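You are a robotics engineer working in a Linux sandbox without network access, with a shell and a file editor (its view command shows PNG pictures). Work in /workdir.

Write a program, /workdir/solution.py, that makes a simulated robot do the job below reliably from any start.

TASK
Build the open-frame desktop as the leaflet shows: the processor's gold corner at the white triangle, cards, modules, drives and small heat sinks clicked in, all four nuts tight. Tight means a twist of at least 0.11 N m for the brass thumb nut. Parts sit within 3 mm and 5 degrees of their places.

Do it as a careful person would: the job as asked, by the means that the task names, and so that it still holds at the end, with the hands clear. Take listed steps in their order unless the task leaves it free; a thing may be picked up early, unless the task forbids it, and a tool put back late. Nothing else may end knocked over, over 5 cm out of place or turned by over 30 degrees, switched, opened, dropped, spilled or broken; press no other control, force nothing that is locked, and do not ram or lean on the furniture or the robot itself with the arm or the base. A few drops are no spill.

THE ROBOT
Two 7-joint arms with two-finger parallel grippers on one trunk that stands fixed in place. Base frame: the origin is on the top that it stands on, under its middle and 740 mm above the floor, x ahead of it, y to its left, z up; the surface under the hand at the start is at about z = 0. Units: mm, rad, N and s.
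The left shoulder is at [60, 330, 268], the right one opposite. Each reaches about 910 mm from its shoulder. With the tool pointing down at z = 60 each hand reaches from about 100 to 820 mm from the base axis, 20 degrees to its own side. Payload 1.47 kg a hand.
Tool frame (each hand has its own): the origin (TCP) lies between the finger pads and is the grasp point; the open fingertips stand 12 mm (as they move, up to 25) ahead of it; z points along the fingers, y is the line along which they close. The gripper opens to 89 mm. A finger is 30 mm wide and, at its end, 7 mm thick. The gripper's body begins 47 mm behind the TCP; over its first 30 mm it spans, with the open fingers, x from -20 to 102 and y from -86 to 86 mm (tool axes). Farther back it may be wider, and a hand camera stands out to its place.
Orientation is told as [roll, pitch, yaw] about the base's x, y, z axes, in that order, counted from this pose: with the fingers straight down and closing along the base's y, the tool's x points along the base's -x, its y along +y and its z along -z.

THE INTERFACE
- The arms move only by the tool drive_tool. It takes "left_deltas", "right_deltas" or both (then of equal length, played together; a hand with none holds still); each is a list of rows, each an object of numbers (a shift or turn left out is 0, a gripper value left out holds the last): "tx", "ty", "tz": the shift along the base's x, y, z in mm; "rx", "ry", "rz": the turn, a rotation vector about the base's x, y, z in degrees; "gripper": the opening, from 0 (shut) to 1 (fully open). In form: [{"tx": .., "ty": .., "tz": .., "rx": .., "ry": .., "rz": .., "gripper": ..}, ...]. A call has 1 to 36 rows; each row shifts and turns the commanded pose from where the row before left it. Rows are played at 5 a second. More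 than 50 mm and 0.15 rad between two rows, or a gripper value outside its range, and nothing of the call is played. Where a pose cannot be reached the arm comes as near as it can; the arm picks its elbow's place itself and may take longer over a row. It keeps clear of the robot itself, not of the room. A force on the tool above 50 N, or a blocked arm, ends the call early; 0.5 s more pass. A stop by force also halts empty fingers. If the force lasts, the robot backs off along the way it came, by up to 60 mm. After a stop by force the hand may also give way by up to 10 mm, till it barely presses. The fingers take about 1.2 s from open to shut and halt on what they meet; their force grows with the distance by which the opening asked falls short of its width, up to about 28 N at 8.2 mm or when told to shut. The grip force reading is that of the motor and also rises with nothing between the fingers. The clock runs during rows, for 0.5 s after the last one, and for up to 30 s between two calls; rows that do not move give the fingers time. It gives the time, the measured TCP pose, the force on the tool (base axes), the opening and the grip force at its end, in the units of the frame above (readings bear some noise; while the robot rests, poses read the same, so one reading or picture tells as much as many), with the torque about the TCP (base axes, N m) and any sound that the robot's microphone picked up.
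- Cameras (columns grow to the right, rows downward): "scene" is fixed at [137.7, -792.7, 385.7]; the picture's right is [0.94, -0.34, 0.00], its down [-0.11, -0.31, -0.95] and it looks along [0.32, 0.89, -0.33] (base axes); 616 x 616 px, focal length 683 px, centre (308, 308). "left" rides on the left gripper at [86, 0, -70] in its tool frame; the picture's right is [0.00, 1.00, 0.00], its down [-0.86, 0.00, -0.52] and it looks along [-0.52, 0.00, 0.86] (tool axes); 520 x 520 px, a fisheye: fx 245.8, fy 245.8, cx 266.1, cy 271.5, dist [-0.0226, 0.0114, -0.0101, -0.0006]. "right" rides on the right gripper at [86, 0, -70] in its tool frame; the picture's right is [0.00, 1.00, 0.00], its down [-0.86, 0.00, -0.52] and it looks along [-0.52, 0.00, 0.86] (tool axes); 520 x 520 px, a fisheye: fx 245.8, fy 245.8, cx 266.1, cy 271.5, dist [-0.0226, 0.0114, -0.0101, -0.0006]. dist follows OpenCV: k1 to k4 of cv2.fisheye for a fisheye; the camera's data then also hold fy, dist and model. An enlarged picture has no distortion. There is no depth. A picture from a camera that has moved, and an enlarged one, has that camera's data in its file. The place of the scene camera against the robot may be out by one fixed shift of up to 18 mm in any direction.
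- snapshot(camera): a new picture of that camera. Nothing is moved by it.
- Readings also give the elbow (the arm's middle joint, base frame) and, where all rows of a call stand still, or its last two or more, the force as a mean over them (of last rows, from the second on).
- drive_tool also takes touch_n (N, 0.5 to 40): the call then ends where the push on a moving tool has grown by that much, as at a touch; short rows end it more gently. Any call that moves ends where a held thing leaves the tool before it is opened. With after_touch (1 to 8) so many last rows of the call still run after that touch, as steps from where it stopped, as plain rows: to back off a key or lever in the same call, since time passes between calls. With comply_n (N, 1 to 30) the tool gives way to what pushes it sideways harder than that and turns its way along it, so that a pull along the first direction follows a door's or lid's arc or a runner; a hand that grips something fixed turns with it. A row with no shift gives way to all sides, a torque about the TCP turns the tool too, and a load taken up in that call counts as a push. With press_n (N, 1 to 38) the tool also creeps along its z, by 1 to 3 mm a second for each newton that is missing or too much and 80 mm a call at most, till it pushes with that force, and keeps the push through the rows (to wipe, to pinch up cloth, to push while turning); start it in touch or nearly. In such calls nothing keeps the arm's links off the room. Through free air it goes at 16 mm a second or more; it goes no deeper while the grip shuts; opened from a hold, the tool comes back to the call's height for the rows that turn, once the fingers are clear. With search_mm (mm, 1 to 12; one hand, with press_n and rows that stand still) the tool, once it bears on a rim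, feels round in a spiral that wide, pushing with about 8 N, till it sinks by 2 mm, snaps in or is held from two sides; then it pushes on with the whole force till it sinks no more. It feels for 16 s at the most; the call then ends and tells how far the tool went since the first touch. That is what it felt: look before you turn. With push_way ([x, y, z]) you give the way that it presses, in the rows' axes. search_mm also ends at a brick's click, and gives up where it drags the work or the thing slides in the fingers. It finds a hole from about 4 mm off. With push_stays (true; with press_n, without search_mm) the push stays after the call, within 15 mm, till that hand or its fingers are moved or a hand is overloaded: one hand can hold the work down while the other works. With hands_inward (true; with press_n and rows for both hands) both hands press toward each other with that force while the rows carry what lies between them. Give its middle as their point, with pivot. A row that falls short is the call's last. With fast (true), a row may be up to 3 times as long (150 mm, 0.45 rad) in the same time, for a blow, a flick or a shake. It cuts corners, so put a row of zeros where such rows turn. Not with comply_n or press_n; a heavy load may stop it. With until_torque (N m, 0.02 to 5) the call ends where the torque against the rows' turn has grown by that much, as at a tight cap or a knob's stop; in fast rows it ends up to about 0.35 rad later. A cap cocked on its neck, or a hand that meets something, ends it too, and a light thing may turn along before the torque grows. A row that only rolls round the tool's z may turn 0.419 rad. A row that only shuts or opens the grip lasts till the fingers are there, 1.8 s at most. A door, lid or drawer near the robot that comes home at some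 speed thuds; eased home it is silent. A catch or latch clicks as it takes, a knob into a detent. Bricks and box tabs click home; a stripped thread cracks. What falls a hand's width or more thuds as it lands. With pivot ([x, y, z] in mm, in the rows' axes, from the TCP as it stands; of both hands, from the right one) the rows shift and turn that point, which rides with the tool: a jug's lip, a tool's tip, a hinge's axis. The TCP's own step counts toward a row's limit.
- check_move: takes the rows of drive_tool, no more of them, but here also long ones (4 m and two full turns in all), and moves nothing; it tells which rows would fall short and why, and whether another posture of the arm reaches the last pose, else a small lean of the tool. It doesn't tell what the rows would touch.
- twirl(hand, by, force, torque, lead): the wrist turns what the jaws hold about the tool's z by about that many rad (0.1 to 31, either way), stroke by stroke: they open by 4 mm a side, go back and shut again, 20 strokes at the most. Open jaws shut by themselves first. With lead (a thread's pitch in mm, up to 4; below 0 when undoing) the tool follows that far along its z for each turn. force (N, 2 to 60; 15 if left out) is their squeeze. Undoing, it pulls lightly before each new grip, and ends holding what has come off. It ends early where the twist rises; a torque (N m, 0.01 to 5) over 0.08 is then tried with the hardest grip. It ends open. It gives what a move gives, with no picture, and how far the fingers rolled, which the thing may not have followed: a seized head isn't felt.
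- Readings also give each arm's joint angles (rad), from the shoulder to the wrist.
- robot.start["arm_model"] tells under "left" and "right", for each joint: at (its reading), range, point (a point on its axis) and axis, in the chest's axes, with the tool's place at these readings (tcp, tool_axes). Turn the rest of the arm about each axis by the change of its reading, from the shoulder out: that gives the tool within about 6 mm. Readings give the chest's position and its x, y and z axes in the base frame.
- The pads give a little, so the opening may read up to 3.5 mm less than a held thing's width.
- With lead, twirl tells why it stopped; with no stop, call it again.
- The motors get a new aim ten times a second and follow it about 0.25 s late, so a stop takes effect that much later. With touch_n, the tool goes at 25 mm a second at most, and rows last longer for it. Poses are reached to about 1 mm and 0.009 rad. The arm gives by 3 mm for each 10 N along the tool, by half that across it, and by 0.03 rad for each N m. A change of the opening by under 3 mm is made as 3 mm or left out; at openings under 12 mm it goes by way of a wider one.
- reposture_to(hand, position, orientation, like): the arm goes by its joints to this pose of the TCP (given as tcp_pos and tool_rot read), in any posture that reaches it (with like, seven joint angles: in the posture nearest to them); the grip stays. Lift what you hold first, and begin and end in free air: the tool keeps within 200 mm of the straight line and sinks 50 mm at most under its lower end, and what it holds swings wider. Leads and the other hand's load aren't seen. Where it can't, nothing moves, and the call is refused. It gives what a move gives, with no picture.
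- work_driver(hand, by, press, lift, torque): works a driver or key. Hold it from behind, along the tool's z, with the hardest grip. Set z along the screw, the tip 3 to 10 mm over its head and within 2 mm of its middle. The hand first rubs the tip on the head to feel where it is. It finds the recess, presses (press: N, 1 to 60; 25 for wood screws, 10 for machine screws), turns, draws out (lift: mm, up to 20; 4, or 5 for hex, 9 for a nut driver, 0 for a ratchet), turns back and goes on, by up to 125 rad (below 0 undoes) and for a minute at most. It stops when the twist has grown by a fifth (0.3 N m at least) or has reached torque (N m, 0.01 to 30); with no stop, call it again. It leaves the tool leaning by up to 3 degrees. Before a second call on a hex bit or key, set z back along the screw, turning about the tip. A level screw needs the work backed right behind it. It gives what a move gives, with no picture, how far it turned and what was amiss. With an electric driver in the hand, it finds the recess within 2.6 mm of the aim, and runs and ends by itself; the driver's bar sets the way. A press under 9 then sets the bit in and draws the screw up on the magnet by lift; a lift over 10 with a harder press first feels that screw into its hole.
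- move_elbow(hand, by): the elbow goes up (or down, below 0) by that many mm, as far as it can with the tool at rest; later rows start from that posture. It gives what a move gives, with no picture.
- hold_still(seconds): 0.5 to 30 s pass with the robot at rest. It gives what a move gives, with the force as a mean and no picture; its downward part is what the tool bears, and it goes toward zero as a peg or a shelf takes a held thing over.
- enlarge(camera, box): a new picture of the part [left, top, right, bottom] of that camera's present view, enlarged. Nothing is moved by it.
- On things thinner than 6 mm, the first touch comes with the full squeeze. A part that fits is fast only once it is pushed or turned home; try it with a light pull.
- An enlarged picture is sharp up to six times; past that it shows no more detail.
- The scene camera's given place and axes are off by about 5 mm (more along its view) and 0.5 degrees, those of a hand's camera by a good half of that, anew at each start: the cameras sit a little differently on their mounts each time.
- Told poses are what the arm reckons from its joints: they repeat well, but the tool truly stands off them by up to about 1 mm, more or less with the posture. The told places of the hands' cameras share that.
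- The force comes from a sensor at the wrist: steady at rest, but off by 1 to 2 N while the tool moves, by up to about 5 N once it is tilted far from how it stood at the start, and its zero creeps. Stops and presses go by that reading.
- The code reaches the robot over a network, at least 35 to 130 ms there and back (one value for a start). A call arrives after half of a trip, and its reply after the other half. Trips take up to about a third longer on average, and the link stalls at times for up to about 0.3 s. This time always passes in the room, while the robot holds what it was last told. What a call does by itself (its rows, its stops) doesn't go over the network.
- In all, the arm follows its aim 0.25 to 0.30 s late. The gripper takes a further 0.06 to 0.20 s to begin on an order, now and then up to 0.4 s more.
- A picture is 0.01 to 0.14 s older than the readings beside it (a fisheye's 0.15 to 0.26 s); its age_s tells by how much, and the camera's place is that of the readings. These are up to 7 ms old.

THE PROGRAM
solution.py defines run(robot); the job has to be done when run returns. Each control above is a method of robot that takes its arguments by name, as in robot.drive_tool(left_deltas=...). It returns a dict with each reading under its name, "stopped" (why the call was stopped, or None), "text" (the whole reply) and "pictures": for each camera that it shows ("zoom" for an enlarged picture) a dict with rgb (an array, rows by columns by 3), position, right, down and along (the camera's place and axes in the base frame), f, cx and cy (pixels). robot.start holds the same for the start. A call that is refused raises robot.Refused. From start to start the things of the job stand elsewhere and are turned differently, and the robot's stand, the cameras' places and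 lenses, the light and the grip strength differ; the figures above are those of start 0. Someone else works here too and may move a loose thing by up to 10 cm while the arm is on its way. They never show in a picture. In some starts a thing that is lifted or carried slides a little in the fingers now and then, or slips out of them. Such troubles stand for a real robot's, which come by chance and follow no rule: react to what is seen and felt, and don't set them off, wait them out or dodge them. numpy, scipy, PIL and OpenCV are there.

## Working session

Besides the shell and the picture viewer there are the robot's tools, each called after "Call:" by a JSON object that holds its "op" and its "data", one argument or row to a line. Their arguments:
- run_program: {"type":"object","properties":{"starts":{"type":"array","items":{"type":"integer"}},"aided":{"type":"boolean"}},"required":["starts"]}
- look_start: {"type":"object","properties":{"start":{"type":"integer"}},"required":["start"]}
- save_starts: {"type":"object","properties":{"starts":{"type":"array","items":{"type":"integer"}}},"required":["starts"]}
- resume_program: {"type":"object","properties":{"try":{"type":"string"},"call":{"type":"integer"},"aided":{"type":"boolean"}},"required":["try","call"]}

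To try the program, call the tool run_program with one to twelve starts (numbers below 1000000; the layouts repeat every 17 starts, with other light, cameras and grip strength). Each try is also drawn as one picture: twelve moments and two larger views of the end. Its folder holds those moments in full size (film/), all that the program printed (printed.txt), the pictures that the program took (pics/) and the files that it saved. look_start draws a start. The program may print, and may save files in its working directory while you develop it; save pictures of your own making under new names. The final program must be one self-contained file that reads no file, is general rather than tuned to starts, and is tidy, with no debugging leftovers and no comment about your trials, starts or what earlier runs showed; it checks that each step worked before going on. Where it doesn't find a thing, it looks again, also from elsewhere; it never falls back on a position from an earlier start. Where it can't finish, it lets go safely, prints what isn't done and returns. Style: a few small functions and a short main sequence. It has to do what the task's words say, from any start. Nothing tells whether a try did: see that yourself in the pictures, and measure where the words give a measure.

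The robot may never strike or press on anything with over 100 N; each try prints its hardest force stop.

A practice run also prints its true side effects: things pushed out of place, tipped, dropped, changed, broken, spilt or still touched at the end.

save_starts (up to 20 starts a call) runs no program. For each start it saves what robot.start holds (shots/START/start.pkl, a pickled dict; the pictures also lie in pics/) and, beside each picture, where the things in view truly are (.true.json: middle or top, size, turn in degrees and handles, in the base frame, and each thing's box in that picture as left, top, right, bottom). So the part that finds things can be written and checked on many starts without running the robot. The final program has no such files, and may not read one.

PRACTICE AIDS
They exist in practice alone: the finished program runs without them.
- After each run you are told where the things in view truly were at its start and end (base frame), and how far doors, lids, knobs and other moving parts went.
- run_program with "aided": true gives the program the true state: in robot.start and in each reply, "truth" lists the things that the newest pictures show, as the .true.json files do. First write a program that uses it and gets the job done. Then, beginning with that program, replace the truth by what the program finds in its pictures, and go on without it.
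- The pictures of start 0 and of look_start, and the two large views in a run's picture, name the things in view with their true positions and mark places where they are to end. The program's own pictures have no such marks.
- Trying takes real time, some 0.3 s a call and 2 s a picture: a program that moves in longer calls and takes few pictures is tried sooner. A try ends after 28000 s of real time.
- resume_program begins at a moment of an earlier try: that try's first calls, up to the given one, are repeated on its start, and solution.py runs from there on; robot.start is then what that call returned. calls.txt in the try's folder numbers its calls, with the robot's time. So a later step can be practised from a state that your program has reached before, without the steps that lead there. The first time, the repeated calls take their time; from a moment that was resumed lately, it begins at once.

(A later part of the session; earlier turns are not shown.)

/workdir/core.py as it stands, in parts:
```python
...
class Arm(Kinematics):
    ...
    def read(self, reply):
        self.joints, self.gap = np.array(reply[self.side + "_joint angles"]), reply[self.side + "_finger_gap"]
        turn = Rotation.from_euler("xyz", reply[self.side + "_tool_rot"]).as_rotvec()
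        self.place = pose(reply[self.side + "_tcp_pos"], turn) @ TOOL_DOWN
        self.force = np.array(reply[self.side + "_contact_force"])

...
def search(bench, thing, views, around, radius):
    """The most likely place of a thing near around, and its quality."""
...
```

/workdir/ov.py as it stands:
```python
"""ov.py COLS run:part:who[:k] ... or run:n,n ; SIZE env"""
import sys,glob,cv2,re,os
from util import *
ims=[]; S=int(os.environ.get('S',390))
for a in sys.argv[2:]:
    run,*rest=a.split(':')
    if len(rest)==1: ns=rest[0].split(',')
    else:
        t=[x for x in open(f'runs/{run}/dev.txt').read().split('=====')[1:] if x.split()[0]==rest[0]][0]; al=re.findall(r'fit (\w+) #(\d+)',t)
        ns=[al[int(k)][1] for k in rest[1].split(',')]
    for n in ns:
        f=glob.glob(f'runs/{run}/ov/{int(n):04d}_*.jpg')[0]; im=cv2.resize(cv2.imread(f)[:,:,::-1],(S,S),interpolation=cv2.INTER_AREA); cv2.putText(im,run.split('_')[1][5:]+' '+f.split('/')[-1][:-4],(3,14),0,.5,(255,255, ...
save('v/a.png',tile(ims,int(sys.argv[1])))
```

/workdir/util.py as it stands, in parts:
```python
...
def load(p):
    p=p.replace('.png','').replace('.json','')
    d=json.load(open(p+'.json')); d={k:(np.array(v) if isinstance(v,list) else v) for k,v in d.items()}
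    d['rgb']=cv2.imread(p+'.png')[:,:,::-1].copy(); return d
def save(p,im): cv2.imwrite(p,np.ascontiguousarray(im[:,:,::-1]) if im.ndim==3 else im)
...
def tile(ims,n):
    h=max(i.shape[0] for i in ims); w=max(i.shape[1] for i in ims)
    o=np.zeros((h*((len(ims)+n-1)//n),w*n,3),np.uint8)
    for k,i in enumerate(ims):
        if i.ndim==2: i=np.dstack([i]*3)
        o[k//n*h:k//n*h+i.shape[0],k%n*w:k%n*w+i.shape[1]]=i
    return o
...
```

```bash
cd /workdir; python3 - <<'E'
import re,glob
for f in sorted(glob.glob('runs/01[5-8]*/dev.txt')):
    for t in open(f).read().split('=====')[1:]:
        L=t.splitlines(); 
        for i,l in enumerate(L):
            if 'gripper: 0.0}' in l and i+2<len(L) and 'tz: 15' in L[i+1]:
                F=[eval(re.search(r'F (\[.*?\])',x).group(1)) for x in L[i:i+3]]; g=[re.search(r' g (\S+)',x).group(1) for x in L[i:i+3]]
                if L[0].split()[0] in('9','10','11','12','13','14','15','16','17','18') and '018' in f: print(f[5:16],L[0][:12],*F,*g)
E
```

```text
018_start34  9 memory st [0.1, 0.0, 0.5] [-0.1, -0.5, -0.2] [-0.2, 0.0, -0.2] 6.8 6.8 6.8
018_start34  10 memory s [-0.2, -0.1, 1.4] [-0.4, -0.3, 0.1] [-0.2, -0.4, 0.5] 6.8 6.8 6.8
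018_start34  11 power mo [0.1, 0.3, -0.3] [0.1, 0.5, -0.9] [-0.1, 0.2, -1.0] 52.0 52.0 52.0
018_start34  11 power mo [0.3, -0.5, 0.4] [-0.5, -0.3, 0.1] [-0.2, -0.4, 0.1] 12.8 12.8 12.8
018_start34  12 flash mo [-0.3, 0.0, 0.9] [0.0, 0.0, 0.7] [0.0, -0.2, 0.2] 6.8 6.8 6.8
018_start34  13 coin cel [-0.4, -0.3, 0.9] [-0.2, 0.0, 0.3] [-0.2, -0.1, 0.3] 3.2 3.2 3.2
018_start34  14 network  [0.0, -0.1, 1.0] [0.0, -0.1, 0.0] [-0.1, -0.2, 0.2] 22.0 22.0 22.0
018_start34  15 graphics [0.2, -0.3, 1.0] [0.1, -0.4, -0.2] [0.0, -0.1, -0.5] 15.2 15.2 15.2
018_start34  16 orange d [0.0, 0.2, -0.4] [-0.1, -0.2, -1.2] [-0.1, 0.0, -1.6] 11.5 11.5 11.5
018_start34  17 teal dis [0.4, -0.2, -0.2] [-0.1, 0.1, -1.6] [0.1, 0.0, -1.6] 11.5 11.5 11.5
018_start34  18 purple d [0.4, 0.5, -0.1] [0.2, 0.3, -1.6] [-0.3, 0.2, -1.6] 11.5 11.5 11.5
018_start36  9 memory st [0.5, 0.2, 0.4] [0.7, 0.9, -0.3] [1.3, 1.2, -0.6] 6.7 6.7 6.7
018_start36  10 memory s [0.9, 1.1, 0.1] [0.8, 2.0, 0.0] [0.5, 0.9, 0.3] 6.7 6.7 6.7
018_start36  11 power mo [-0.3, 0.0, 0.5] [-0.3, -0.1, -0.6] [-0.4, -0.2, -0.4] 52.1 52.1 52.1
018_start36  12 flash mo [1.2, 1.2, 0.1] [1.0, 1.1, 0.4] [1.2, 0.8, 0.0] 6.7 6.7 6.7
018_start36  13 coin cel [0.6, 0.1, 0.4] [1.1, 0.7, 0.0] [0.8, 0.2, -0.3] 3.1 3.1 3.1
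018_start36  14 network  [0.7, 0.7, 0.5] [0.7, 0.2, -0.6] [1.1, 0.9, -0.7] 10.5 10.5 10.5
018_start36  15 graphics [1.1, 1.2, 0.4] [1.7, 0.9, -1.2] [1.5, 0.8, -1.1] 47.7 47.7 47.7
018_start36  15 graphics [2.3, -1.0, 0.2] [1.1, 1.2, -1.0] [1.3, 1.1, -0.9] 15.1 15.1 15.1
018_start36  17 teal dis [-0.1, -0.2, 0.4] [-0.3, 0.0, -0.8] [-0.1, 0.1, -1.1] 11.5 11.5 11.5
018_start36  18 purple d [0.9, 1.6, 0.5] [1.1, 1.3, -0.8] [1.5, 0.7, -0.6] 11.5 11.5 11.5
018_start39  9 memory st [0.1, 0.5, 0.1] [-0.1, 0.1, -0.6] [-0.2, 0.0, -0.3] 6.6 6.6 6.6
018_start39  10 memory s [-0.4, 0.5, 0.1] [0.1, 0.3, -0.5] [0.0, 0.1, -0.2] 6.6 6.6 6.6
018_start39  11 power mo [1.4, 0.4, 0.7] [0.9, 0.8, 0.4] [0.8, 0.5, 0.3] 52.1 52.1 52.1
018_start39  11 power mo [0.1, -0.1, -0.1] [0.3, -0.2, -0.3] [0.1, -0.3, -0.5] 13.3 12.9 12.9
018_start39  11 power mo [1.4, 1.0, 1.5] [1.2, 0.7, 1.2] [1.4, 1.0, 0.7] 12.9 13.3 12.9
018_start39  11 power mo [1.3, 1.1, 0.9] [1.6, 1.3, 0.6] [1.6, 1.6, 0.7] 12.9 12.9 12.9
018_start39  12 flash mo [2.1, 1.0, 1.2] [1.3, 1.0, 0.4] [2.0, 1.1, 0.8] 6.6 6.6 6.6
018_start39  13 coin cel [1.7, 1.3, 1.0] [1.7, 1.6, 1.6] [1.6, 1.8, 0.8] 3.1 3.1 3.1
018_start39  14 network  [0.0, -0.1, -0.2] [0.2, 0.0, -1.1] [0.2, 0.1, -0.7] 24.1 24.1 24.1
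018_start39  17 teal dis [2.4, 0.9, 1.4] [1.4, 0.8, 0.4] [2.5, 0.6, 0.7] 11.9 11.9 11.9
018_start39  18 purple d [0.0, 0.1, 0.3] [0.2, 0.0, -0.8] [0.7, -0.3, -0.8] 11.5 11.5 11.5
018_start44  9 memory st [0.7, -1.5, -0.8] [1.0, -0.3, -1.2] [1.1, 0.0, -1.2] 6.7 6.7 6.7
018_start44  10 memory s [0.8, 0.0, -0.7] [1.0, 1.3, -1.1] [1.1, 0.1, -1.2] 6.7 6.7 6.7
018_start44  12 flash mo [-1.3, 1.2, 0.2] [-1.6, 0.3, -5.8] [-1.5, 0.4, -5.4] 6.7 8.1 11.3
018_start44  14 network  [0.8, -0.2, -0.6] [1.0, -0.2, -1.2] [1.0, 0.3, -1.4] 1.7 1.7 1.7
018_start44  16 orange d [1.1, 0.0, -0.8] [1.3, 0.0, -2.4] [1.1, -0.1, -2.8] 11.6 11.6 11.6
018_start44  18 purple d [1.5, 0.4, -1.1] [1.4, 0.3, -2.3] [1.4, 0.5, -2.3] 11.6 11.6 11.6
018_start46  9 memory st [0.1, -1.0, 1.3] [0.1, 0.1, 0.7] [0.2, 0.2, 0.7] 6.6 6.6 6.6
```

```bash
cd /workdir; python3 lg.py 018_start36 18 -v | cut -c1-190 | grep -v TEXT | head -42; S=330 python3 ov.py 4 018_start36:18:0,1,2,4,6,9,12,13
```

```text
## 018_start36
 18 purple disk drive
STATE 18 call 1169 real 2890
search purple disk drive r22 q0.43 at [456.8,-308.3,59.5] up [0.01,0.0,1.0] err [-0.2,-1.3,-1.5] (0.2s)
choose purple disk drive right [(11.6,[0.0,0.0,101.0],[0.0,0.0,-1.0],1.3)] (0.2s)
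  1176 t2281 drive r 1x{gripper: 0.22} {} -> [445.0,-280.7,238.8] F [-0.5,0.0,0.3] g 19.5 
  fit take #1179 q0.59 d [-0.19,1.87,0.09] [1.2,0.1,0.1] f754 err [-0.4,0.5,-1.4]
  1180 t2287 drive r 2x{tx: -0.08,ty: -0.2,tz: -19.91,rx: 1.18,ry: 0.1,rz: 0.14} {} -> [457.0,-307.7,152.6] F [-0.1,-0.5,0.4] g 19.5 
  1181 t2290 drive r 12x{tx: -0.2,ty: 0.59,tz: -45.0} {touch_n: 5} -> [456.2,-307.4,107.6] F [-0.4,-0.2,0.3] g 19.5 
  1182 t2291 drive r 1x{gripper: 0.0} {} -> [456.4,-307.2,108.7] F [-0.3,0.1,0.3] g 11.5 
  1183 t2293 drive r 4x{tx: -0.38,ty: -0.11,tz: 16.22,rx: 0.13,ry: 0.02,rz: -0.05} {} -> [456.0,-307.3,125.7] F [-1.4,0.1,1.8] g 12.0 
  1184 t2294 drive r 3x{tz: 45.0} {} -> [455.7,-307.5,169.9] F [-0.3,0.1,-0.9] g 12.0 
  fit check_hold #1186 q0.17 d [-0.67,-0.46,-0.55] [0.1,0.5,-0.3] f477 err [-0.1,0.1,17.2]
choose purple disk drive right [(13.0,[1.0,0.0,100.0],[-0.01,0.0,-1.0],0.0)] (0.0s)
  fit check_hold #1189 q0.11 d [0.69,1.01,0.86] [-1.0,0.3,-0.1] f473 err [0.4,-0.7,16.6]
  fit check_frame #1191 q0.45 d [0.04,-0.62,-0.53] [0.1,0.3,0.0] f849 err 
  1192 t2303 drive r 7x{tx: 0.35,ty: -1.14,tz: -32.13,rx: -0.26,ry: 1.29,rz: -0.09} {touch_n: 4} -> [434.5,8.0,147.4] F [-0.1,0.5,-0.9] g 12.0 
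  fit check_hold #1194 q0.14 d [-0.66,-0.12,0.95] [0.1,5.8,0.7] f481 err [-0.4,-1.5,16.0]
  fit check_frame #1196 q0.42 d [-0.04,0.01,-0.37] [0.1,0.0,0.0] f746 err 
  1197 t2308 drive r 5x{ty: 5.5,tz: -5.01,rx: -5.7,ry: -0.04,rz: 0.83} {touch_n: 4} -> [435.6,15.0,144.6] F [-0.1,0.0,-1.0] g 12.0 {'stopped': ' the force on the tool changed by as much as w
HEIGHT feel [-3.9,0.9,25.4]
  1198 t2309 drive r 14x{tz: -33.42} {touch_n: 4} -> [435.7,14.9,144.3] F [-0.3,-0.4,-0.1] g 12.0 {'stopped': ' touch'}
HEIGHT feel [-3.8,0.9,25.1]
  1199 t2313 drive r 5x{} {press_n: 10,push_way: [0,0,-1],search_mm: 2.5} -> [435.8,12.2,137.9] F [-0.2,-1.1,3.1] g 12.0 {'stopped': ' it sank and bears again,or is held from two sides; th',
HEIGHT feel [-3.0,1.0,18.6]
  1200 t2314 drive r 12x{tz: -26.64} {touch_n: 4} -> [435.8,12.2,137.9] F [-0.1,-0.5,1.9] g 12.0 {'stopped': ' touch'}
HEIGHT feel [-3.0,0.8,18.6]
  1201 t2331 drive r 5x{} {press_n: 10,push_way: [0,0,-1],search_mm: 3.5} -> [435.1,10.6,135.0] F [-2.9,0.0,7.9] g 12.0 {'the right tool went since the first touch': [-0.9,-1.6,-2.8]}
HEIGHT feel [-3.4,1.3,15.7]
  1202 t2332 drive r 10x{tz: -23.72} {touch_n: 4} -> [435.1,10.4,135.1] F [-1.4,1.5,1.4] g 12.0 {'stopped': ' touch'}
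HEIGHT feel [-3.2,1.3,15.8]
HEIGHT feel [-3.2,1.3,15.8]
  1203 t2334 drive r 8x{tz: 44.68} {} -> [435.6,8.4,179.4] F [-0.1,0.1,-0.9] g 12.0 
SAY purple disk drive: the purple disk drive does not go in
  fit check_hold #1205 q0.14 d [-0.25,-0.68,-0.4] [1.2,-1.4,0.5] f474 err [0.4,-3.6,13.4]
choose purple disk drive right [(13.0,[5.0,0.0,101.0],[-0.09,-0.01,-1.0],0.0)] (0.0s)
  fit check_hold #1208 q0.13 d [-0.21,-0.08,-0.43] [0.1,-0.3,0.0] f473 err [-0.2,-1.4,14.3]
  fit check_frame #1210 q0.42 d [0.17,-0.24,0.09] [-0.1,0.1,0.0] f817 err 
  1211 t2341 drive r 7x{tx: 0.28,ty: -0.17,tz: -32.23,rx: 0.17,rz: 0.04} {touch_n: 4} -> [434.9,11.6,154.3] F [-0.3,-0.4,0.7] g 12.0 {'stopped': ' the force on the tool changed by as much as
  fit check_hold #1213 q0.15 d [0.87,-0.3,1.9] [0.0,3.0,0.1] f475 err [-0.5,-1.3,-11.7]
  fit check_frame #1215 q0.40 d [0.11,0.26,0.0] [0.0,0.0,0.0] f740 err 
  1216 t2345 drive r 7x{tx: 0.8,ty: 2.61,tz: -10.55,rx: -2.6,ry: 0.1,rz: 0.32} {touch_n: 4} -> [434.8,12.5,154.0] F [0.1,-0.4,0.0] g 12.0 {'stopped': ' the force on the tool changed by as mu
```

View /workdir/v/a.png

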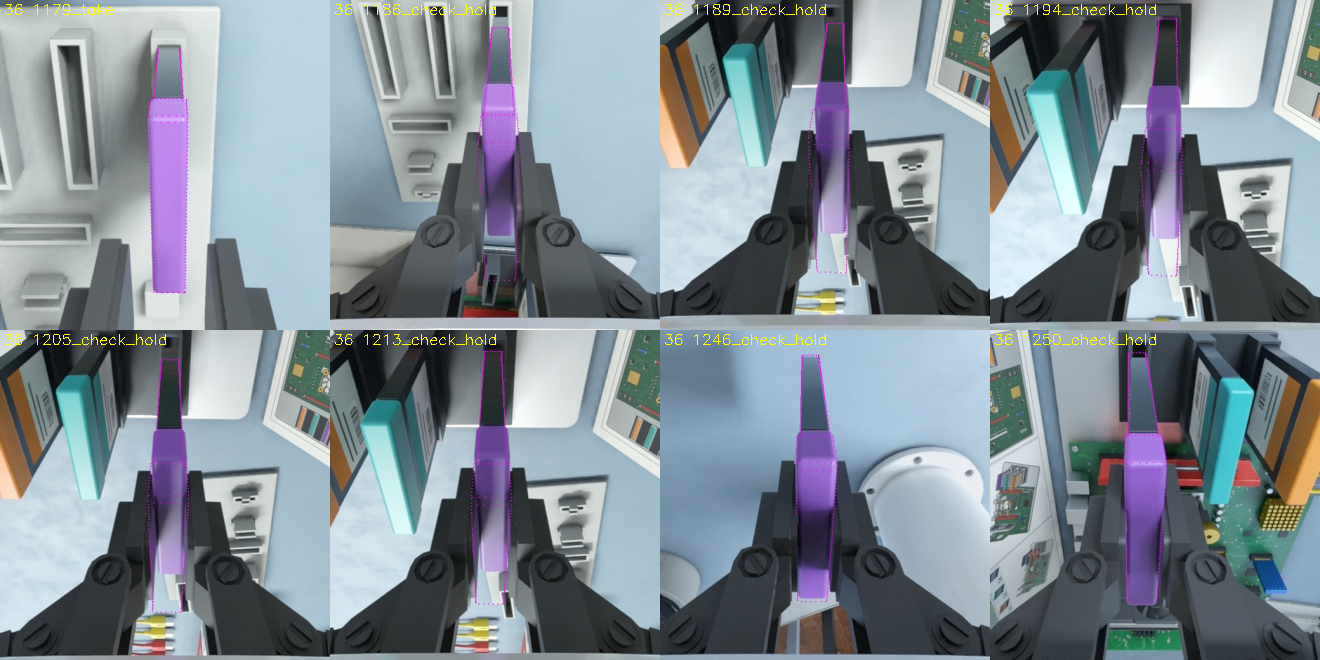

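```bash
cd /workdir; grep -h " twirl " runs/018_*/dev.txt | sed -e "s/{hand.*torque: 0.16} -> //" -e "s/'stopped': //" | cut -c1-250 | awk '{print}' | sed -e 's/, /,/g' | cut -c1-230 | head -40; grep -h walls runs/018_*/dev.txt; python3 - <<'E'
import json,glob
f=sorted(glob.glob('shots/0/pics/*scene*.true.json'))[0]
for t in json.load(open(f))['things']:
    if any(k in t['name'] for k in('regul','network','proc')): print(t)
E
```

```text
  341 t599 twirl l  [380.6,144.8,103.8] F [-0.7,-0.2,0.5] g 26.5 {'fingers rolled': 16.005,'strokes': 7} J [0.36,-0.11,0.17,2.55,0.02,0.73,-0.3] E [76.0,314.0,565.0]
  343 t660 twirl l  [380.7,145.1,100.6] F [-0.3,0.4,0.6] g 27.5 {'fingers rolled': 16.005,'strokes': 7} J [0.31,-0.1,0.21,2.55,0.04,0.71,-0.32] E [77.0,313.0,565.0]
  345 t710 twirl l  [380.7,144.6,99.3] F [-0.4,0.0,0.4] g 28.0 {'the twist at the wrist rose to the torque asked for','fingers rolled': 7.819,'strokes': 6} J [0.33,-0.1,0.2,2.56,0.02,0.71,-0.82] E [78.0,313.0,565.0]
  382 t820 twirl r  [430.4,146.5,105.0] F [0.4,0.4,-0.8] g 27.5 {'fingers rolled': 16.005,'strokes': 7} J [0.74,0.6,0.22,1.58,-0.15,1.0,0.24] E [206.0,-182.0,481.0]
  384 t882 twirl r  [430.8,146.9,104.2] F [0.2,0.4,-1.1] g 26.5 {'fingers rolled': 16.005,'strokes': 7} J [0.7,0.6,0.27,1.59,-0.19,0.99,0.27] E [210.0,-186.0,481.0]
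  386 t913 twirl r  [430.4,146.6,104.0] F [0.3,0.6,-1.0] g 26.8 {'it turns too hard,or the strokes slip,at about 0.15 N','fingers rolled': 3.857,'strokes': 4} J [0.84,0.58,0.08,1.6,-0.04,0.97,1.3] E [193.0,-174.0,484.0]
  388 t931 twirl r  [430.8,146.7,104.3] F [0.2,0.8,-1.0] g 27.5 {'the twist at the wrist rose to the torque asked for','fingers rolled': 0.471,'strokes': 2} J [0.58,0.62,0.41,1.59,-0.27,0.99,-0.38] E [223.0,-197.0,478.0]
  427 t1043 twirl l  [380.6,94.6,104.1] F [0.0,-0.2,0.4] g 26.8 {'fingers rolled': 16.005,'strokes': 7} J [0.4,-0.02,0.25,2.46,-0.02,0.73,-0.15] E [95.0,301.0,562.0]
  429 t1107 twirl l  [380.7,94.6,102.3] F [-0.1,-0.5,0.5] g 27.5 {'fingers rolled': 10.105,'strokes': 8} J [0.35,-0.02,0.29,2.46,-0.02,0.72,-0.54] E [96.0,301.0,562.0]
  431 t1149 twirl l  [380.9,94.3,100.8] F [-0.4,-0.3,0.5] g 27.5 {'the twist at the wrist rose to the torque asked for','fingers rolled': 6.894,'strokes': 5} J [0.34,-0.02,0.3,2.46,-0.02,0.71,-0.52] E [97.0,300.0,562.0]
  469 t1264 twirl l  [431.2,95.6,103.9] F [-0.2,-0.3,0.3] g 26.8 {'fingers rolled': 16.005,'strokes': 7} J [0.35,0.1,0.22,2.31,-0.02,0.76,-0.23] E [132.0,292.0,554.0]
  471 t1326 twirl l  [430.9,95.7,101.7] F [-0.4,-0.8,0.3] g 27.5 {'fingers rolled': 16.005,'strokes': 7} J [0.29,0.11,0.27,2.31,-0.04,0.75,-0.21] E [134.0,293.0,554.0]
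  473 t1343 twirl l  [430.7,95.1,101.0] F [-0.2,-0.3,0.4] g 27.5 {'the twist at the wrist rose to the torque asked for','fingers rolled': 1.536,'strokes': 3} J [0.19,0.11,0.38,2.32,-0.07,0.74,-1.77] E [135.0,296.0,554.0]
  457 t762 twirl r  [376.6,168.3,105.3] F [-0.2,-0.3,0.1] g 26.5 {'fingers rolled': 16.005,'strokes': 7} J [0.89,0.55,0.14,1.66,-0.09,0.96,0.3] E [178.0,-172.0,491.0]
  459 t824 twirl r  [375.7,167.4,103.6] F [-0.4,0.0,0.0] g 27.5 {'fingers rolled': 16.005,'strokes': 7} J [0.89,0.55,0.13,1.66,-0.08,0.96,0.3] E [177.0,-173.0,492.0]
  461 t875 twirl r  [376.7,167.0,101.8] F [-0.5,0.0,-0.1] g 26.9 {'the twist at the wrist rose to the torque asked for','fingers rolled': 8.063,'strokes': 6} J [1.02,0.54,-0.03,1.67,0.03,0.94,1.43] E [163.0,-164.0,492.0]
  500 t1004 twirl l  [425.1,166.8,102.5] F [0.1,1.2,0.2] g 27.5 {'fingers rolled': 16.005,'strokes': 7} J [0.28,-0.02,0.15,2.46,-0.02,0.72,0.14] E [103.0,310.0,562.0]
  502 t1066 twirl l  [425.7,166.4,99.2] F [1.1,1.0,0.4] g 26.9 {'fingers rolled': 16.005,'strokes': 7} J [0.23,0.0,0.19,2.45,-0.02,0.72,0.13] E [107.0,308.0,561.0]
  504 t1098 twirl l  [425.5,166.8,98.3] F [0.9,0.9,0.2] g 26.9 {'the twist at the wrist rose to the torque asked for','fingers rolled': 5.62,'strokes': 4} J [0.24,-0.01,0.19,2.47,-0.01,0.69,-1.57] E [104.0,309.0,562.0]
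  545 t1211 twirl l  [375.4,117.5,104.3] F [1.0,1.0,0.0] g 27.5 {'fingers rolled': 16.005,'strokes': 7} J [0.39,-0.07,0.19,2.5,0.04,0.74,-0.28] E [85.0,309.0,564.0]
  547 t1288 twirl l  [374.9,117.6,102.4] F [0.6,0.9,0.1] g 27.5 {'fingers rolled': 13.073,'strokes': 9} J [0.35,-0.08,0.23,2.53,0.06,0.7,-0.5] E [81.0,309.0,564.0]
  549 t1317 twirl l  [375.0,117.3,101.4] F [1.2,1.0,0.6] g 27.9 {'the twist at the wrist rose to the torque asked for','fingers rolled': 2.862,'strokes': 4} J [0.32,-0.08,0.27,2.52,0.05,0.71,0.01] E [82.0,308.0,564.0]
  586 t1416 twirl r  [425.4,117.5,103.8] F [-0.2,-0.1,0.0] g 27.5 {'fingers rolled': 16.005,'strokes': 6} J [1.3,0.56,-0.5,1.7,0.33,0.98,3.06] E [136.0,-148.0,491.0]
  588 t1479 twirl r  [425.3,117.4,97.8] F [-0.3,0.0,0.1] g 27.5 {'fingers rolled': 15.359,'strokes': 6} J [1.54,0.67,-0.8,1.71,0.56,1.01,3.05] E [105.0,-120.0,475.0]
  590 t1534 twirl r  [425.6,117.6,96.9] F [-0.2,-0.1,0.0] g 27.5 {'the twist at the wrist rose to the torque asked for','fingers rolled': 7.418,'strokes': 6} J [1.36,0.6,-0.57,1.71,0.39,0.98,-0.27] E [130.0,-140.0,486.0]
  481 t850 twirl r  [293.9,258.0,103.3] F [1.1,0.3,-0.1] g 26.2 {'fingers rolled': 16.005,'strokes': 7} J [1.01,0.7,0.24,1.43,-0.16,1.04,0.49] E [170.0,-131.0,460.0]
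  483 t911 twirl r  [294.3,258.2,101.5] F [0.8,0.3,0.2] g 27.6 {'fingers rolled': 16.005,'strokes': 7} J [0.98,0.71,0.29,1.42,-0.2,1.06,0.51] E [176.0,-131.0,456.0]
  485 t962 twirl r  [293.8,258.1,100.8] F [1.1,0.4,-0.1] g 27.6 {'the twist at the wrist rose to the torque asked for','fingers rolled': 7.069,'strokes': 6} J [1.0,0.7,0.27,1.43,-0.19,1.04,0.62] E [173.0,-131.0,458.0]
  523 t1073 twirl l  [344.2,260.1,104.8] F [0.1,0.3,-0.3] g 27.6 {'fingers rolled': 16.005,'strokes': 7} J [0.5,-0.4,-0.27,2.8,-0.18,0.76,-0.38] E [8.0,375.0,558.0]
  525 t1135 twirl l  [343.9,260.1,102.5] F [-0.1,0.3,0.0] g 26.9 {'fingers rolled': 16.005,'strokes': 7} J [0.49,-0.39,-0.26,2.81,-0.17,0.74,-0.39] E [9.0,373.0,558.0]
  527 t1176 twirl l  [344.0,260.0,102.2] F [0.0,0.1,-0.3] g 26.9 {'the twist at the wrist rose to the torque asked for','fingers rolled': 5.411,'strokes': 6} J [0.79,-0.45,-0.58,2.8,-0.38,0.77,-2.3] E [19.0,413.0,551.0]
  565 t1280 twirl l  [295.9,207.8,103.2] F [0.0,0.3,-0.3] g 27.6 {'fingers rolled': 16.005,'strokes': 6} J [1.05,-0.59,-0.62,2.87,-0.48,0.85,-3.06] E [24.0,455.0,536.0]
  567 t1306 twirl l  [288.0,212.9,106.5] F [-0.7,-1.5,1.0] g 17.8 {'the arm was blocked (forearm on something outside); the','fingers rolled': 1.937,'strokes': 2} J [1.65,-1.28,-1.18,2.8,-1.09,1.45,-2.34] E [131.0,601.0,370.0]
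  569 t1367 twirl l  [296.1,207.8,104.8] F [0.0,0.3,-0.1] g 46.5 {'fingers rolled': 8.831,'strokes': 5} J [1.09,-0.59,-0.68,2.85,-0.47,0.88,-2.46] E [30.0,459.0,534.0]
  571 t1436 twirl l  [296.1,208.2,103.1] F [0.0,0.4,-0.3] g 27.6 {'the twist at the wrist rose to the torque asked for','fingers rolled': 9.844,'strokes': 8} J [0.84,-0.53,-0.39,2.88,-0.29,0.8,-0.56] E [4.0,422.0,546.0]
  610 t1539 twirl l  [345.2,210.4,103.6] F [0.0,0.1,0.3] g 27.6 {'fingers rolled': 16.005,'strokes': 6} J [1.31,-0.51,-0.95,2.73,-0.58,0.84,-3.06] E [71.0,454.0,539.0]
  612 t1602 twirl l  [345.2,210.3,102.5] F [0.1,0.1,-0.1] g 26.9 {'fingers rolled': 15.359,'strokes': 6} J [1.59,-0.81,-1.2,2.7,-0.92,1.06,-3.06] E [112.0,529.0,483.0]
  614 t1638 twirl l  [345.5,210.1,102.4] F [0.0,0.1,0.0] g 27.6 {'the twist at the wrist rose to the torque asked for','fingers rolled': 3.299,'strokes': 4} J [1.38,-0.55,-1.02,2.72,-0.65,0.87,-0.73] E [79.0,467.0,532.0]
  360 t543 twirl l  [270.6,93.2,105.3] F [0.1,-0.6,0.2] g 18.0 {'the arm was blocked; the commanded pose is now the meas','fingers rolled': 3.054,'strokes': 2} J [1.72,-0.44,-0.91,2.7,-0.49,0.83,-3.08] E [115.0,419.0,547.0]
  362 t603 twirl l  [270.5,92.6,103.0] F [0.5,-0.2,-0.1] g 27.5 {'fingers rolled': 15.708,'strokes': 6} J [1.76,-0.45,-0.94,2.7,-0.53,0.83,-3.06] E [120.0,420.0,545.0]
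walls 740.2856383558885 594.0
walls 737.6605368655046 595.0
walls 709.0022026781796 693.0
walls 736.9100231106457 545.0
walls 736.3849771542901 594.0
walls 736.4730851898172 596.0
{'name': 'processor', 'centre': [445.0, -188.0, 20.0], 'size': [38.0, 38.0, 5.0], 'yaw': -96.0, 'tilt': 0, 'foot_top_z': [18.0, 23.0], 'box': [359, 419, 403, 441]}
{'name': 'processor cooler', 'centre': [129.0, 39.0, 13.0], 'size': [60.0, 60.0, 26.0], 'yaw': -136.0, 'tilt': 0, 'foot_top_z': [0.0, 26.0], 'box': [33, 369, 105, 415]}
{'name': 'network card', 'centre': [368.0, 556.0, 11.0], 'size': [18.0, 113.0, 72.0], 'yaw': 95.0, 'tilt': 97, 'foot_top_z': [-3.0, 26.0]}
{'name': 'regulator heat sink', 'centre': [346.0, -322.0, 8.0], 'size': [56.0, 16.0, 22.0], 'yaw': -111.0, 'tilt': 90, 'foot_top_z': [0.0, 16.0], 'box': [330, 504, 358, 561]}
```

```bash
cd /workdir; python3 lg.py 018_start36 15 -v | cut -c1-150 | grep -v -e TEXT -e "  fit" -e choose | sed -n '12,200p' | sed -e 's/drive //' -e 's/ {} -> / /' | awk 'NR<8 || NR%2==0' | head -60
```

```text
  942 t1990 r 2x{tx: 15.29,ty: 7.86,tz: -12.59,rx: -1.47,ry: 0.09,rz: -0.07} [232.9,-38.6,240.0] F [-0.5,0.2,0.0] g 23.5 
  943 t1993 r 12x{tx: 25.93,ty: 10.97,tz: -35.11} {touch_n: 5} -> [259.4,-27.6,205.6] F [-0.7,0.3,0.2] g 23.5 
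  944 t1994 r 1x{gripper: 0.0} [259.3,-27.7,205.5] F [-0.7,0.1,0.3] g 15.1 
  945 t1996 l 1x{gripper: 0.63} [250.4,20.2,191.9] F [1.1,0.8,0.5] g 56.1 
  946 t1997 l 4x{tx: 30.63,ty: 43.78,tz: 37.17,rx: -0.28,rz: 0.04} [281.8,64.2,229.0] F [1.3,0.6,0.2] g 56.1 
  955 t2008 r 7x{tx: 0.38,ty: -0.65,tz: -31.14,rx: 0.18,ry: 0.43,rz: 0.32} {touch_n: 4} -> [374.2,249.5,96.1] F [0.0,0.0,-1.3] g 15.1 
  960 t2012 r 3x{tx: 0.11,ty: 0.4,tz: -5.34,rx: 0.19,ry: -0.12,rz: -0.02} {touch_n: 4} -> [374.2,249.8,90.4] F [-0.2,-0.1,-1.4] g 15.1 
HEIGHT feel [1.0,-0.3,9.0]
HEIGHT feel [0.3,-0.1,-0.9]
  963 t2016 r 1x{tx: -0.11,ty: -0.12,tz: -2.0} [374.4,250.5,80.4] F [-1.5,-2.6,5.3] g 15.1 
  965 t2017 r 1x{tx: -0.13,ty: -0.06,tz: -2.0} [374.2,250.4,80.1] F [-2.0,-4.2,10.5] g 15.1 
  967 t2019 r 1x{tx: -0.25,ty: -0.45,tz: -2.0} [374.1,250.4,80.0] F [-4.3,-6.5,16.1] g 15.1 
  969 t2020 r 1x{tx: -0.15,ty: -0.73,tz: -2.0} [373.8,250.4,79.8] F [-5.9,-7.7,20.7] g 15.1 
  971 t2022 r 1x{tx: -0.01,ty: -0.47,tz: -1.5} [373.5,250.0,79.0] F [-5.8,-6.0,22.4] g 15.1 
  973 t2024 r 1x{tx: -0.02,ty: -0.33,tz: -0.69} [373.5,250.0,78.9] F [-6.4,-7.4,25.4] g 15.1 
HEIGHT set_ [0.1,-0.2,-1.5]
  976 t2028 r 4x{tx: 0.22,ty: -1.54,tz: 64.59,rx: 0.23,rz: 0.06} [374.1,248.1,143.2] F [-0.2,0.0,-0.2] g 22.9 
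  979 t2033 r 4x{tz: -25.0} [410.3,256.8,125.2] F [-0.1,-0.2,0.2] g 0.0 
  981 t2036 r 1x{tz: -2.0} [410.5,257.5,112.0] F [-1.1,-0.2,2.8] g 0.0 
  983 t2038 r 1x{tx: 0.05,ty: -0.02,tz: -2.0} [410.4,258.0,111.9] F [-1.7,-0.3,7.1] g 0.0 
  985 t2039 r 1x{tx: -0.12,ty: -0.82,tz: -2.0} [410.3,257.8,111.8] F [-2.9,-0.3,11.8] g 0.0 
  987 t2041 r 1x{tx: -0.11,ty: -0.68,tz: -2.0} [410.2,257.8,111.7] F [-2.7,-0.3,14.9] g 0.0 
  989 t2042 r 1x{tx: -0.08,ty: -0.58,tz: -2.0} [410.2,258.3,111.6] F [-4.5,-1.4,19.5] g 0.0 
  991 t2044 r 1x{tx: -0.04,ty: -0.61,tz: -2.0} [410.1,258.1,111.5] F [-4.8,-1.0,23.4] g 0.0 
  993 t2045 r 1x{tx: -0.12,ty: -0.44,tz: -2.0} [410.0,258.2,111.4] F [-5.4,-0.6,27.8] g 0.0 
  995 t2048 r 5x{tx: 0.17,ty: 8.55,tz: 27.3,rx: 1.86,ry: -0.74,rz: 0.16} [409.9,257.6,112.1] F [-0.7,-0.2,0.8] g 0.0 
press_home PRESSED False (38.3s)
  999 t2052 r 4x{tz: -25.0} [410.4,257.3,125.6] F [0.0,-0.1,0.3] g 0.0 
  1001 t2055 r 1x{tz: -2.0} [410.6,257.8,112.1] F [-0.7,-0.1,2.8] g 0.0 
  1003 t2057 r 1x{tx: 0.17,ty: -0.28,tz: -2.0} [410.4,257.9,111.9] F [-2.0,0.2,7.1] g 0.0 
  1005 t2058 r 1x{tx: 0.05,ty: -0.6,tz: -2.0} [410.4,258.4,111.8] F [-4.0,-1.1,12.1] g 0.0 
  1007 t2060 r 1x{tx: 0.02,ty: -0.54,tz: -2.0} [410.3,258.3,111.7] F [-4.6,-1.0,16.5] g 0.0 
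  1009 t2061 r 1x{tx: 0.1,ty: -0.56,tz: -2.0} [410.2,258.2,111.6] F [-4.9,-0.9,19.6] g 0.0 
  1011 t2063 r 1x{tx: 0.06,ty: -0.29,tz: -2.0} [410.1,258.1,111.5] F [-5.3,-0.8,23.4] g 0.0 
  1013 t2064 r 1x{tx: -0.12,ty: -0.87,tz: -2.0} [410.1,258.4,111.4] F [-5.5,-0.6,27.8] g 0.0 
  1015 t2067 r 5x{tx: -1.08,ty: 8.38,tz: 27.0,rx: 1.74,ry: -0.71,rz: 0.33} [409.6,258.1,112.0] F [-1.2,-0.6,2.3] g 0.0 
press_home PRESSED False (31.6s)
search graphics card r22 q0.54 at [424.9,251.0,59.0] up [-0.03,-0.02,1.0] err [4.9,0.0,-2.0] (33.8s)
  1029 t2117 l 2x{tx: -0.83,ty: 0.52,tz: -19.94,rx: -0.45,ry: 0.23,rz: 0.02} [416.5,248.5,123.3] F [1.2,1.2,0.2] g 23.1 
  1031 t2121 l 1x{gripper: 0.0} [415.3,250.0,78.5] F [2.3,-1.0,0.2] g 15.1 
  1033 t2123 l 3x{tz: 45.0} [415.3,250.1,138.7] F [1.3,1.1,-0.9] g 15.1 
  1046 t2134 l 3x{tx: -0.23,ty: -0.14,tz: -5.22,rx: 0.38,ry: 0.15,rz: -0.07} {touch_n: 4} -> [414.0,250.3,88.5] F [1.2,1.1,-1.7] g 15.1 
  1047 t2136 l 8x{tz: -17.38} {touch_n: 4} -> [414.5,250.2,78.6] F [1.7,0.8,0.1] g 15.1 {'stopped': ' touch'}
  1048 t2137 l 1x{tz: -2.0} [414.4,250.3,78.6] F [2.2,-0.9,2.4] g 15.1 
  1050 t2138 l 1x{tx: -0.34,ty: -0.03,tz: -2.0} [414.7,250.1,78.5] F [-0.2,0.7,11.5] g 15.1 
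  1052 t2140 l 1x{tx: -0.6,ty: 0.17,tz: -2.0} [414.8,250.0,78.4] F [-3.4,0.2,20.5] g 15.1 
  1054 t2141 l 1x{tx: -0.71,ty: 0.39,tz: -0.57} [414.7,249.8,78.2] F [-2.5,0.5,23.7] g 15.1 
  1056 t2143 l 3x{tx: 3.34,ty: -1.08,tz: 12.57,rx: -0.06,ry: -0.11} [414.2,250.0,78.5] F [2.7,0.3,0.7] g 15.1 
  1057 t2144 l 1x{gripper: 0.26} [414.1,250.0,78.4] F [1.7,1.4,0.2] g 22.9 
  1059 t2147 l 1x{gripper: 0.0} [413.8,249.5,143.2] F [1.1,1.0,0.1] g 0.0 
  1062 t2153 l 10x{tz: -22.0} {touch_n: 4} -> [410.7,257.6,111.6] F [1.0,1.5,1.3] g 0.0 {'stopped': ' touch'}
  1064 t2154 l 1x{tx: -0.22,ty: -0.03,tz: -2.0} [410.7,257.6,111.4] F [-0.3,1.7,8.3] g 0.0 
  1066 t2156 l 1x{tx: -0.3,ty: 0.11,tz: -2.0} [410.6,257.4,111.2] F [-5.0,2.0,17.7] g 0.0 
  1068 t2158 l 1x{tx: -0.31,ty: -0.02,tz: -2.0} [410.2,257.5,111.0] F [-7.1,1.7,23.9] g 0.0 
  1070 t2159 l 1x{tx: -0.7,ty: 0.22,tz: -2.0} [409.3,258.4,110.2] F [-9.4,5.2,31.1] g 0.0 {'heard': 'snap'}
  1072 t2162 l 3x{tx: -0.9,ty: -0.1,tz: 35.2,rx: -0.03,ry: -0.11} [407.5,259.1,145.4] F [1.0,1.2,0.0] g 0.0 
RESULT True
```

```bash
cd /workdir; python3 lg.py 018_start39 -b | cut -c1-900; python3 lg.py 018_start46 | cut -c1-250 | head -11
```

```text
## 018_start39
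2 regulat @190 S22q.49 L[22.0,56.0] T.48:0.4 h.51:2.4 h.52:0.4 T.25:1.6 h.16:0.8 h.13:0.5 f.26:0.9 h.07:0.3 f.22:0.3 z5.9 z1.7 ~ z0.2 z0.1 z-0.5 !261 t420 drirce on the tool passed its limit at 50 N (the re'} PF PF {the regulator heat sink is not home} S22q.38 L[56.0,56.0] T.41:10.9 {the regulator heat sink is no longer where it was} S22q.43 R[16.0,56.0] T.29:1.5 h.17:1.7 !326 reposturre_to REFUSED it found no way there; nothing moved h.30:0.7 T.47:3.8 h.44:1.8 h.41:1.2 f.28:2.3 h.22:0.4 f.26:0.2 z5.7 z1.2 <snap> z-0.2
11 power  @689 S22q.67 R[52.0,13.0] T.49:0.8 h.34:0.8 h.39:4.5 T.37:2.9 h.21:0.8 h.29:0.9 f.51:1.2 h.28:0.3 f.52:0.3 z9.0 z5.3 ~ z3.7 ~ z2.9 {the power module does not go in} h.29:0.3 h.29:0.5 f.53:0.5 h.29:0.6 f.48:0.2 z8.3 z5.6 ~ z2.5 ~ z2.1 {the power module does not go in} S22q.50 L[13.0] T.39:0.3 h.34:0.8 h.25:4.7 f.40:1.2 h.29:0.5 f.37:0.6 z9.2 z8.4 ~ z5.3 ~ z4.8 {the power module does not go in} S22q.52 R[13.0] T.32:0.7 h.10:1.3 h.15:2.6 f.48:2.8 h.15:0.5 f.39:0.2 z19.8 ~ z18.4 ~ z18.6 {the power module does not go in} S22q.50 R[13.0] T.35:0.4 h.31:0.5 h.34:0.6 f.48:0.6 h.33:0.4 f.48:0.7 z8.5 z5.0 ~ z1.7 <snap> z-1.0
16 orange @1066 S22q.31 L[11.6] T.33:2.0 !1084 t2384 dld thing left the tool; the commanded pose is no'} {the orange disk drive slipped out of the fingers} S22q.15 S150q.38 S22q.17 S600q.44 S22q.22 {no grip gets the orange disk drive into its place} S22q.18 S150q.50 S22q.19 S600q.35 S22q.22 L[11.6,11.6] T.14:2.3 {the fingers missed the orange disk drive} S22q.20 S150q.26 S22q.27 {no grip gets the orange disk drive into its place} S22q.20 S150q.28 S22q.27 {no grip gets the orange disk drive into its place} S22q.18 S150q.34 S22q.14 S600q.51 S22q.18 S600q.51 S22q.18 {no grip gets the orange disk drive into its place} S22q.21 S150q.23 S22q.30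 {no grip gets the orange disk drive into its place} {RESULT False}
17 teal d @1423 S22q.51 R[11.6] T.43:0.4 h.37:1.2 h.32:1.1 f.30:1.1 h.26:0.4 f.41:2.9 z23.7 z23.0 ~ z19.8 z19.4 ~ z14.1 z13.5 {the teal disk drive does not go in} h.29:1.8 h.35:1.2 f.36:0.6 h.35:1.6 f.42:0.3 z24.2 z22.9 ~ z14.8 z14.5 ~ z5.0 z4.0 z-0.2 PF PF {the teal disk drive is not home} S22q.18 S150q.40 S22q.14 S600q.47 S22q.23 L[11.6,11.6] T.17:4.1 {the fingers missed the teal disk drive} S22q.22 S150q.30 S22q.17 L[11.6,11.6] T.23:3.5 {the fingers missed the teal disk drive} S22q.28 L[11.6,11.6] T.10:1.0 {the fingers missed the teal disk drive} S22q.23 S150q.57 S22q.18 L[11.6,11.6] T.17:2.2 {the fingers missed the teal disk drive} S22q.26 L[11.6] !1656 reposture_to REFUSED it found no way there; nothing moved !1658 reposture_to REFUSED it found no way there; nothing moved !1660 reposture_to REFUSED it found no way there; nothing moved {it found no way there; nothing moved} {RESULT F
## 018_start46
0 process @102 S22q.46 R[30.6] T.51:0.5 h.30:1.1 h.39:1.1 f.26:0.3 h.36:0.3 f.24:0.2 z6.8 z0.0 z0.1
1 chipset @139 S22q.69 L[34.0] T.56:1.2 h.53:0.9 h.54:0.9 f.26:1.6 h.59:0.2 f.20:0.1 z5.5 z-0.1 <snap> z-1.7
2 regulat @180 S22q.60 R[56.0] T.50:0.2 h.44:0.5 h.33:0.8 f.19:1.5 h.32:0.6 f.16:0.1 z5.6 z0.2 z-2.4 <snap> PT
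3 process @244 S22q.82 R[60.0] T.73:0.4 h.59:0.8 h.55:0.2 f.26:0.7 h.49:0.3 f.26:0.2 z52.6 z-0.7
4 cooler  @282 S22q.66 L[60.0] T.40:1.1 h.38:1.0 h.34:0.2 f.33:1.2 h.35:0.3 f.32:0.1 z26.8 z12.2 ~ z-1.4
5 thumb n @320 S22q.88 R[17.6] T.40:0.4 h.24:1.8 h.24:0.2 f.18:1.1 h.25:0.4 f.15:0.7 z11.8 z3.9 ST
6 thumb n @362 S22q.87 R[17.6,17.6,17.6] T.26:0.1 h.31:1.4 h.61:1.8 T.56:1.1 h.63:1.9 !398 reposturre_to REFUSED it found no way there; nothing moved !400 reposturre_to REFUSED it found no way there; nothing moved h.61:0.7 T.65:1.3 h.57:0.3 h.32:0.5 
7 thumb n @442 S22q.86 R[17.6] T.50:0.2 h.24:1.2 h.26:0.5 f.42:1.1 h.27:0.5 f.32:0.3 z12.1 z2.7 ST
8 thumb n @482 S22q.54 L[17.6] T.58:1.4 h.61:1.2 h.55:0.5 f.31:1.5 h.55:0.3 f.29:0.4 z12.8 z3.4 !517 t1283 tw, 2.78, -0.56, 0.87, -3.08] E [75.0, 459.0, 536.0] !TEXT the lef measured one | fingers rolled: 3.037 | strokes: 2 !518 t1284 dr, 2.78, -0.57
9 memory  @523 S22q.59 R[6.6] T.61:0.7 h.46:1.3 !543 t1456 retool; the commanded pose is now the measured one'}
```

```bash
cd /workdir; python3 lg.py 018_start39 16 17 -v | grep -e "^search" | cut -c1-140 | awk 'NR<9 || (NR>30 && NR<42)'; ls runs/018_start39/pics | awk -F_ '$1>1084 && $1<1125' | grep png | tr '\n' ' '; python3 - <<'E'
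from util import *
import glob,os
fs=sorted(glob.glob('runs/018_start39/pics/*zoom*.png'),key=lambda f:int(os.path.basename(f).split('_')[0])); n=[int(os.path.basename(f).split('_')[0]) for f in fs]
a=[f for f,k in zip(fs,n) if k>1084][:4]+[f for f,k in zip(fs,n) if k>1520][:4]
save('v/a.png',tile([cv2.resize(load(f)['rgb'],(360,360),interpolation=cv2.INTER_AREA) for f in a],4)); print(a)
E
```

```text
search orange disk drive r22 q0.31 at [493.1,-209.8,60.3] up [0.0,-0.01,1.0] err [-1.9,0.2,-0.7] (0.2s)
search orange disk drive r22 q0.15 at [515.0,-199.0,69.4] up [-0.09,-0.91,-0.41] err [20.0,11.0,8.4] (26.6s)
search orange disk drive r150 q0.38 at [370.7,-322.5,64.2] up [0.17,0.19,-0.97] err [-123.3,-105.5,-8.8] (27.0s)
search orange disk drive r22 q0.17 at [376.5,-331.6,87.8] up [0.08,0.18,-0.98] err [-117.5,-114.6,14.8] (26.9s)
search orange disk drive r600 q0.44 at [505.8,672.2,62.1] up [-0.16,-0.26,-0.95] err [11.8,889.2,-10.9] (37.4s)
search orange disk drive r22 q0.22 at [532.3,679.4,54.4] up [0.97,-0.24,-0.01] err [38.3,896.4,-18.6] (26.9s)
search orange disk drive r22 q0.18 at [505.0,653.2,52.8] up [-0.03,-0.08,-1.0] err [11.0,870.2,-20.2] (27.2s)
search orange disk drive r150 q0.50 at [428.9,552.4,78.7] up [0.18,0.23,-0.96] err [-65.1,769.4,5.7] (28.2s)
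search teal disk drive r22 q0.14 at [430.8,242.2,72.3] up [-0.9,-0.01,-0.44] err [116.8,117.2,-2.7] (24.3s)
search teal disk drive r600 q0.47 at [489.9,510.4,91.1] up [-0.05,-0.21,-0.98] err [175.9,385.4,16.1] (35.6s)
search teal disk drive r22 q0.23 at [468.5,481.0,68.7] up [-1.0,-0.05,0.0] err [154.5,356.0,-6.3] (28.0s)
search teal disk drive r22 q0.22 at [448.2,487.9,51.4] up [1.0,-0.02,0.02] err [134.2,362.9,-23.6] (26.2s)
search teal disk drive r150 q0.30 at [540.0,575.1,47.5] up [0.98,0.11,0.15] err [226.0,450.1,-27.5] (30.0s)
search teal disk drive r22 q0.17 at [545.5,559.0,73.0] up [-1.0,0.0,0.09] err [231.5,434.0,-2.0] (28.8s)
search teal disk drive r22 q0.28 at [463.7,527.3,51.8] up [0.99,-0.16,0.0] err [149.7,402.3,-23.2] (26.6s)
search teal disk drive r22 q0.23 at [459.9,495.1,62.6] up [0.0,0.09,-1.0] err [145.9,370.1,-12.4] (28.2s)
search teal disk drive r150 q0.57 at [368.4,661.1,88.4] up [0.12,0.35,-0.93] err [54.4,536.1,13.4] (26.7s)
search teal disk drive r22 q0.18 at [372.3,678.5,69.4] up [0.1,-0.18,-0.98] err [58.3,553.5,-5.6] (25.9s)
search teal disk drive r22 q0.26 at [447.3,526.4,55.0] up [1.0,0.07,-0.01] err [133.3,401.4,-20.0] (28.2s)
1091_zoom.png 1095_zoom.png 1097_zoom.png 1100_zoom.png 1102_zoom.png ['runs/018_start39/pics/1091_zoom.png', 'runs/018_start39/pics/1095_zoom.png', 'runs/018_start39/pics/1097_zoom.png', 'runs/018_start39/pics/1100_zoom.png', 'runs/018_start39/pics/1529_zoom.png', 'runs/018_start39/pics/1532_zoom.png', 'runs/018_start39/pics/1534_zoom.png', 'runs/018_start39/pics/1537_zoom.png']
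```

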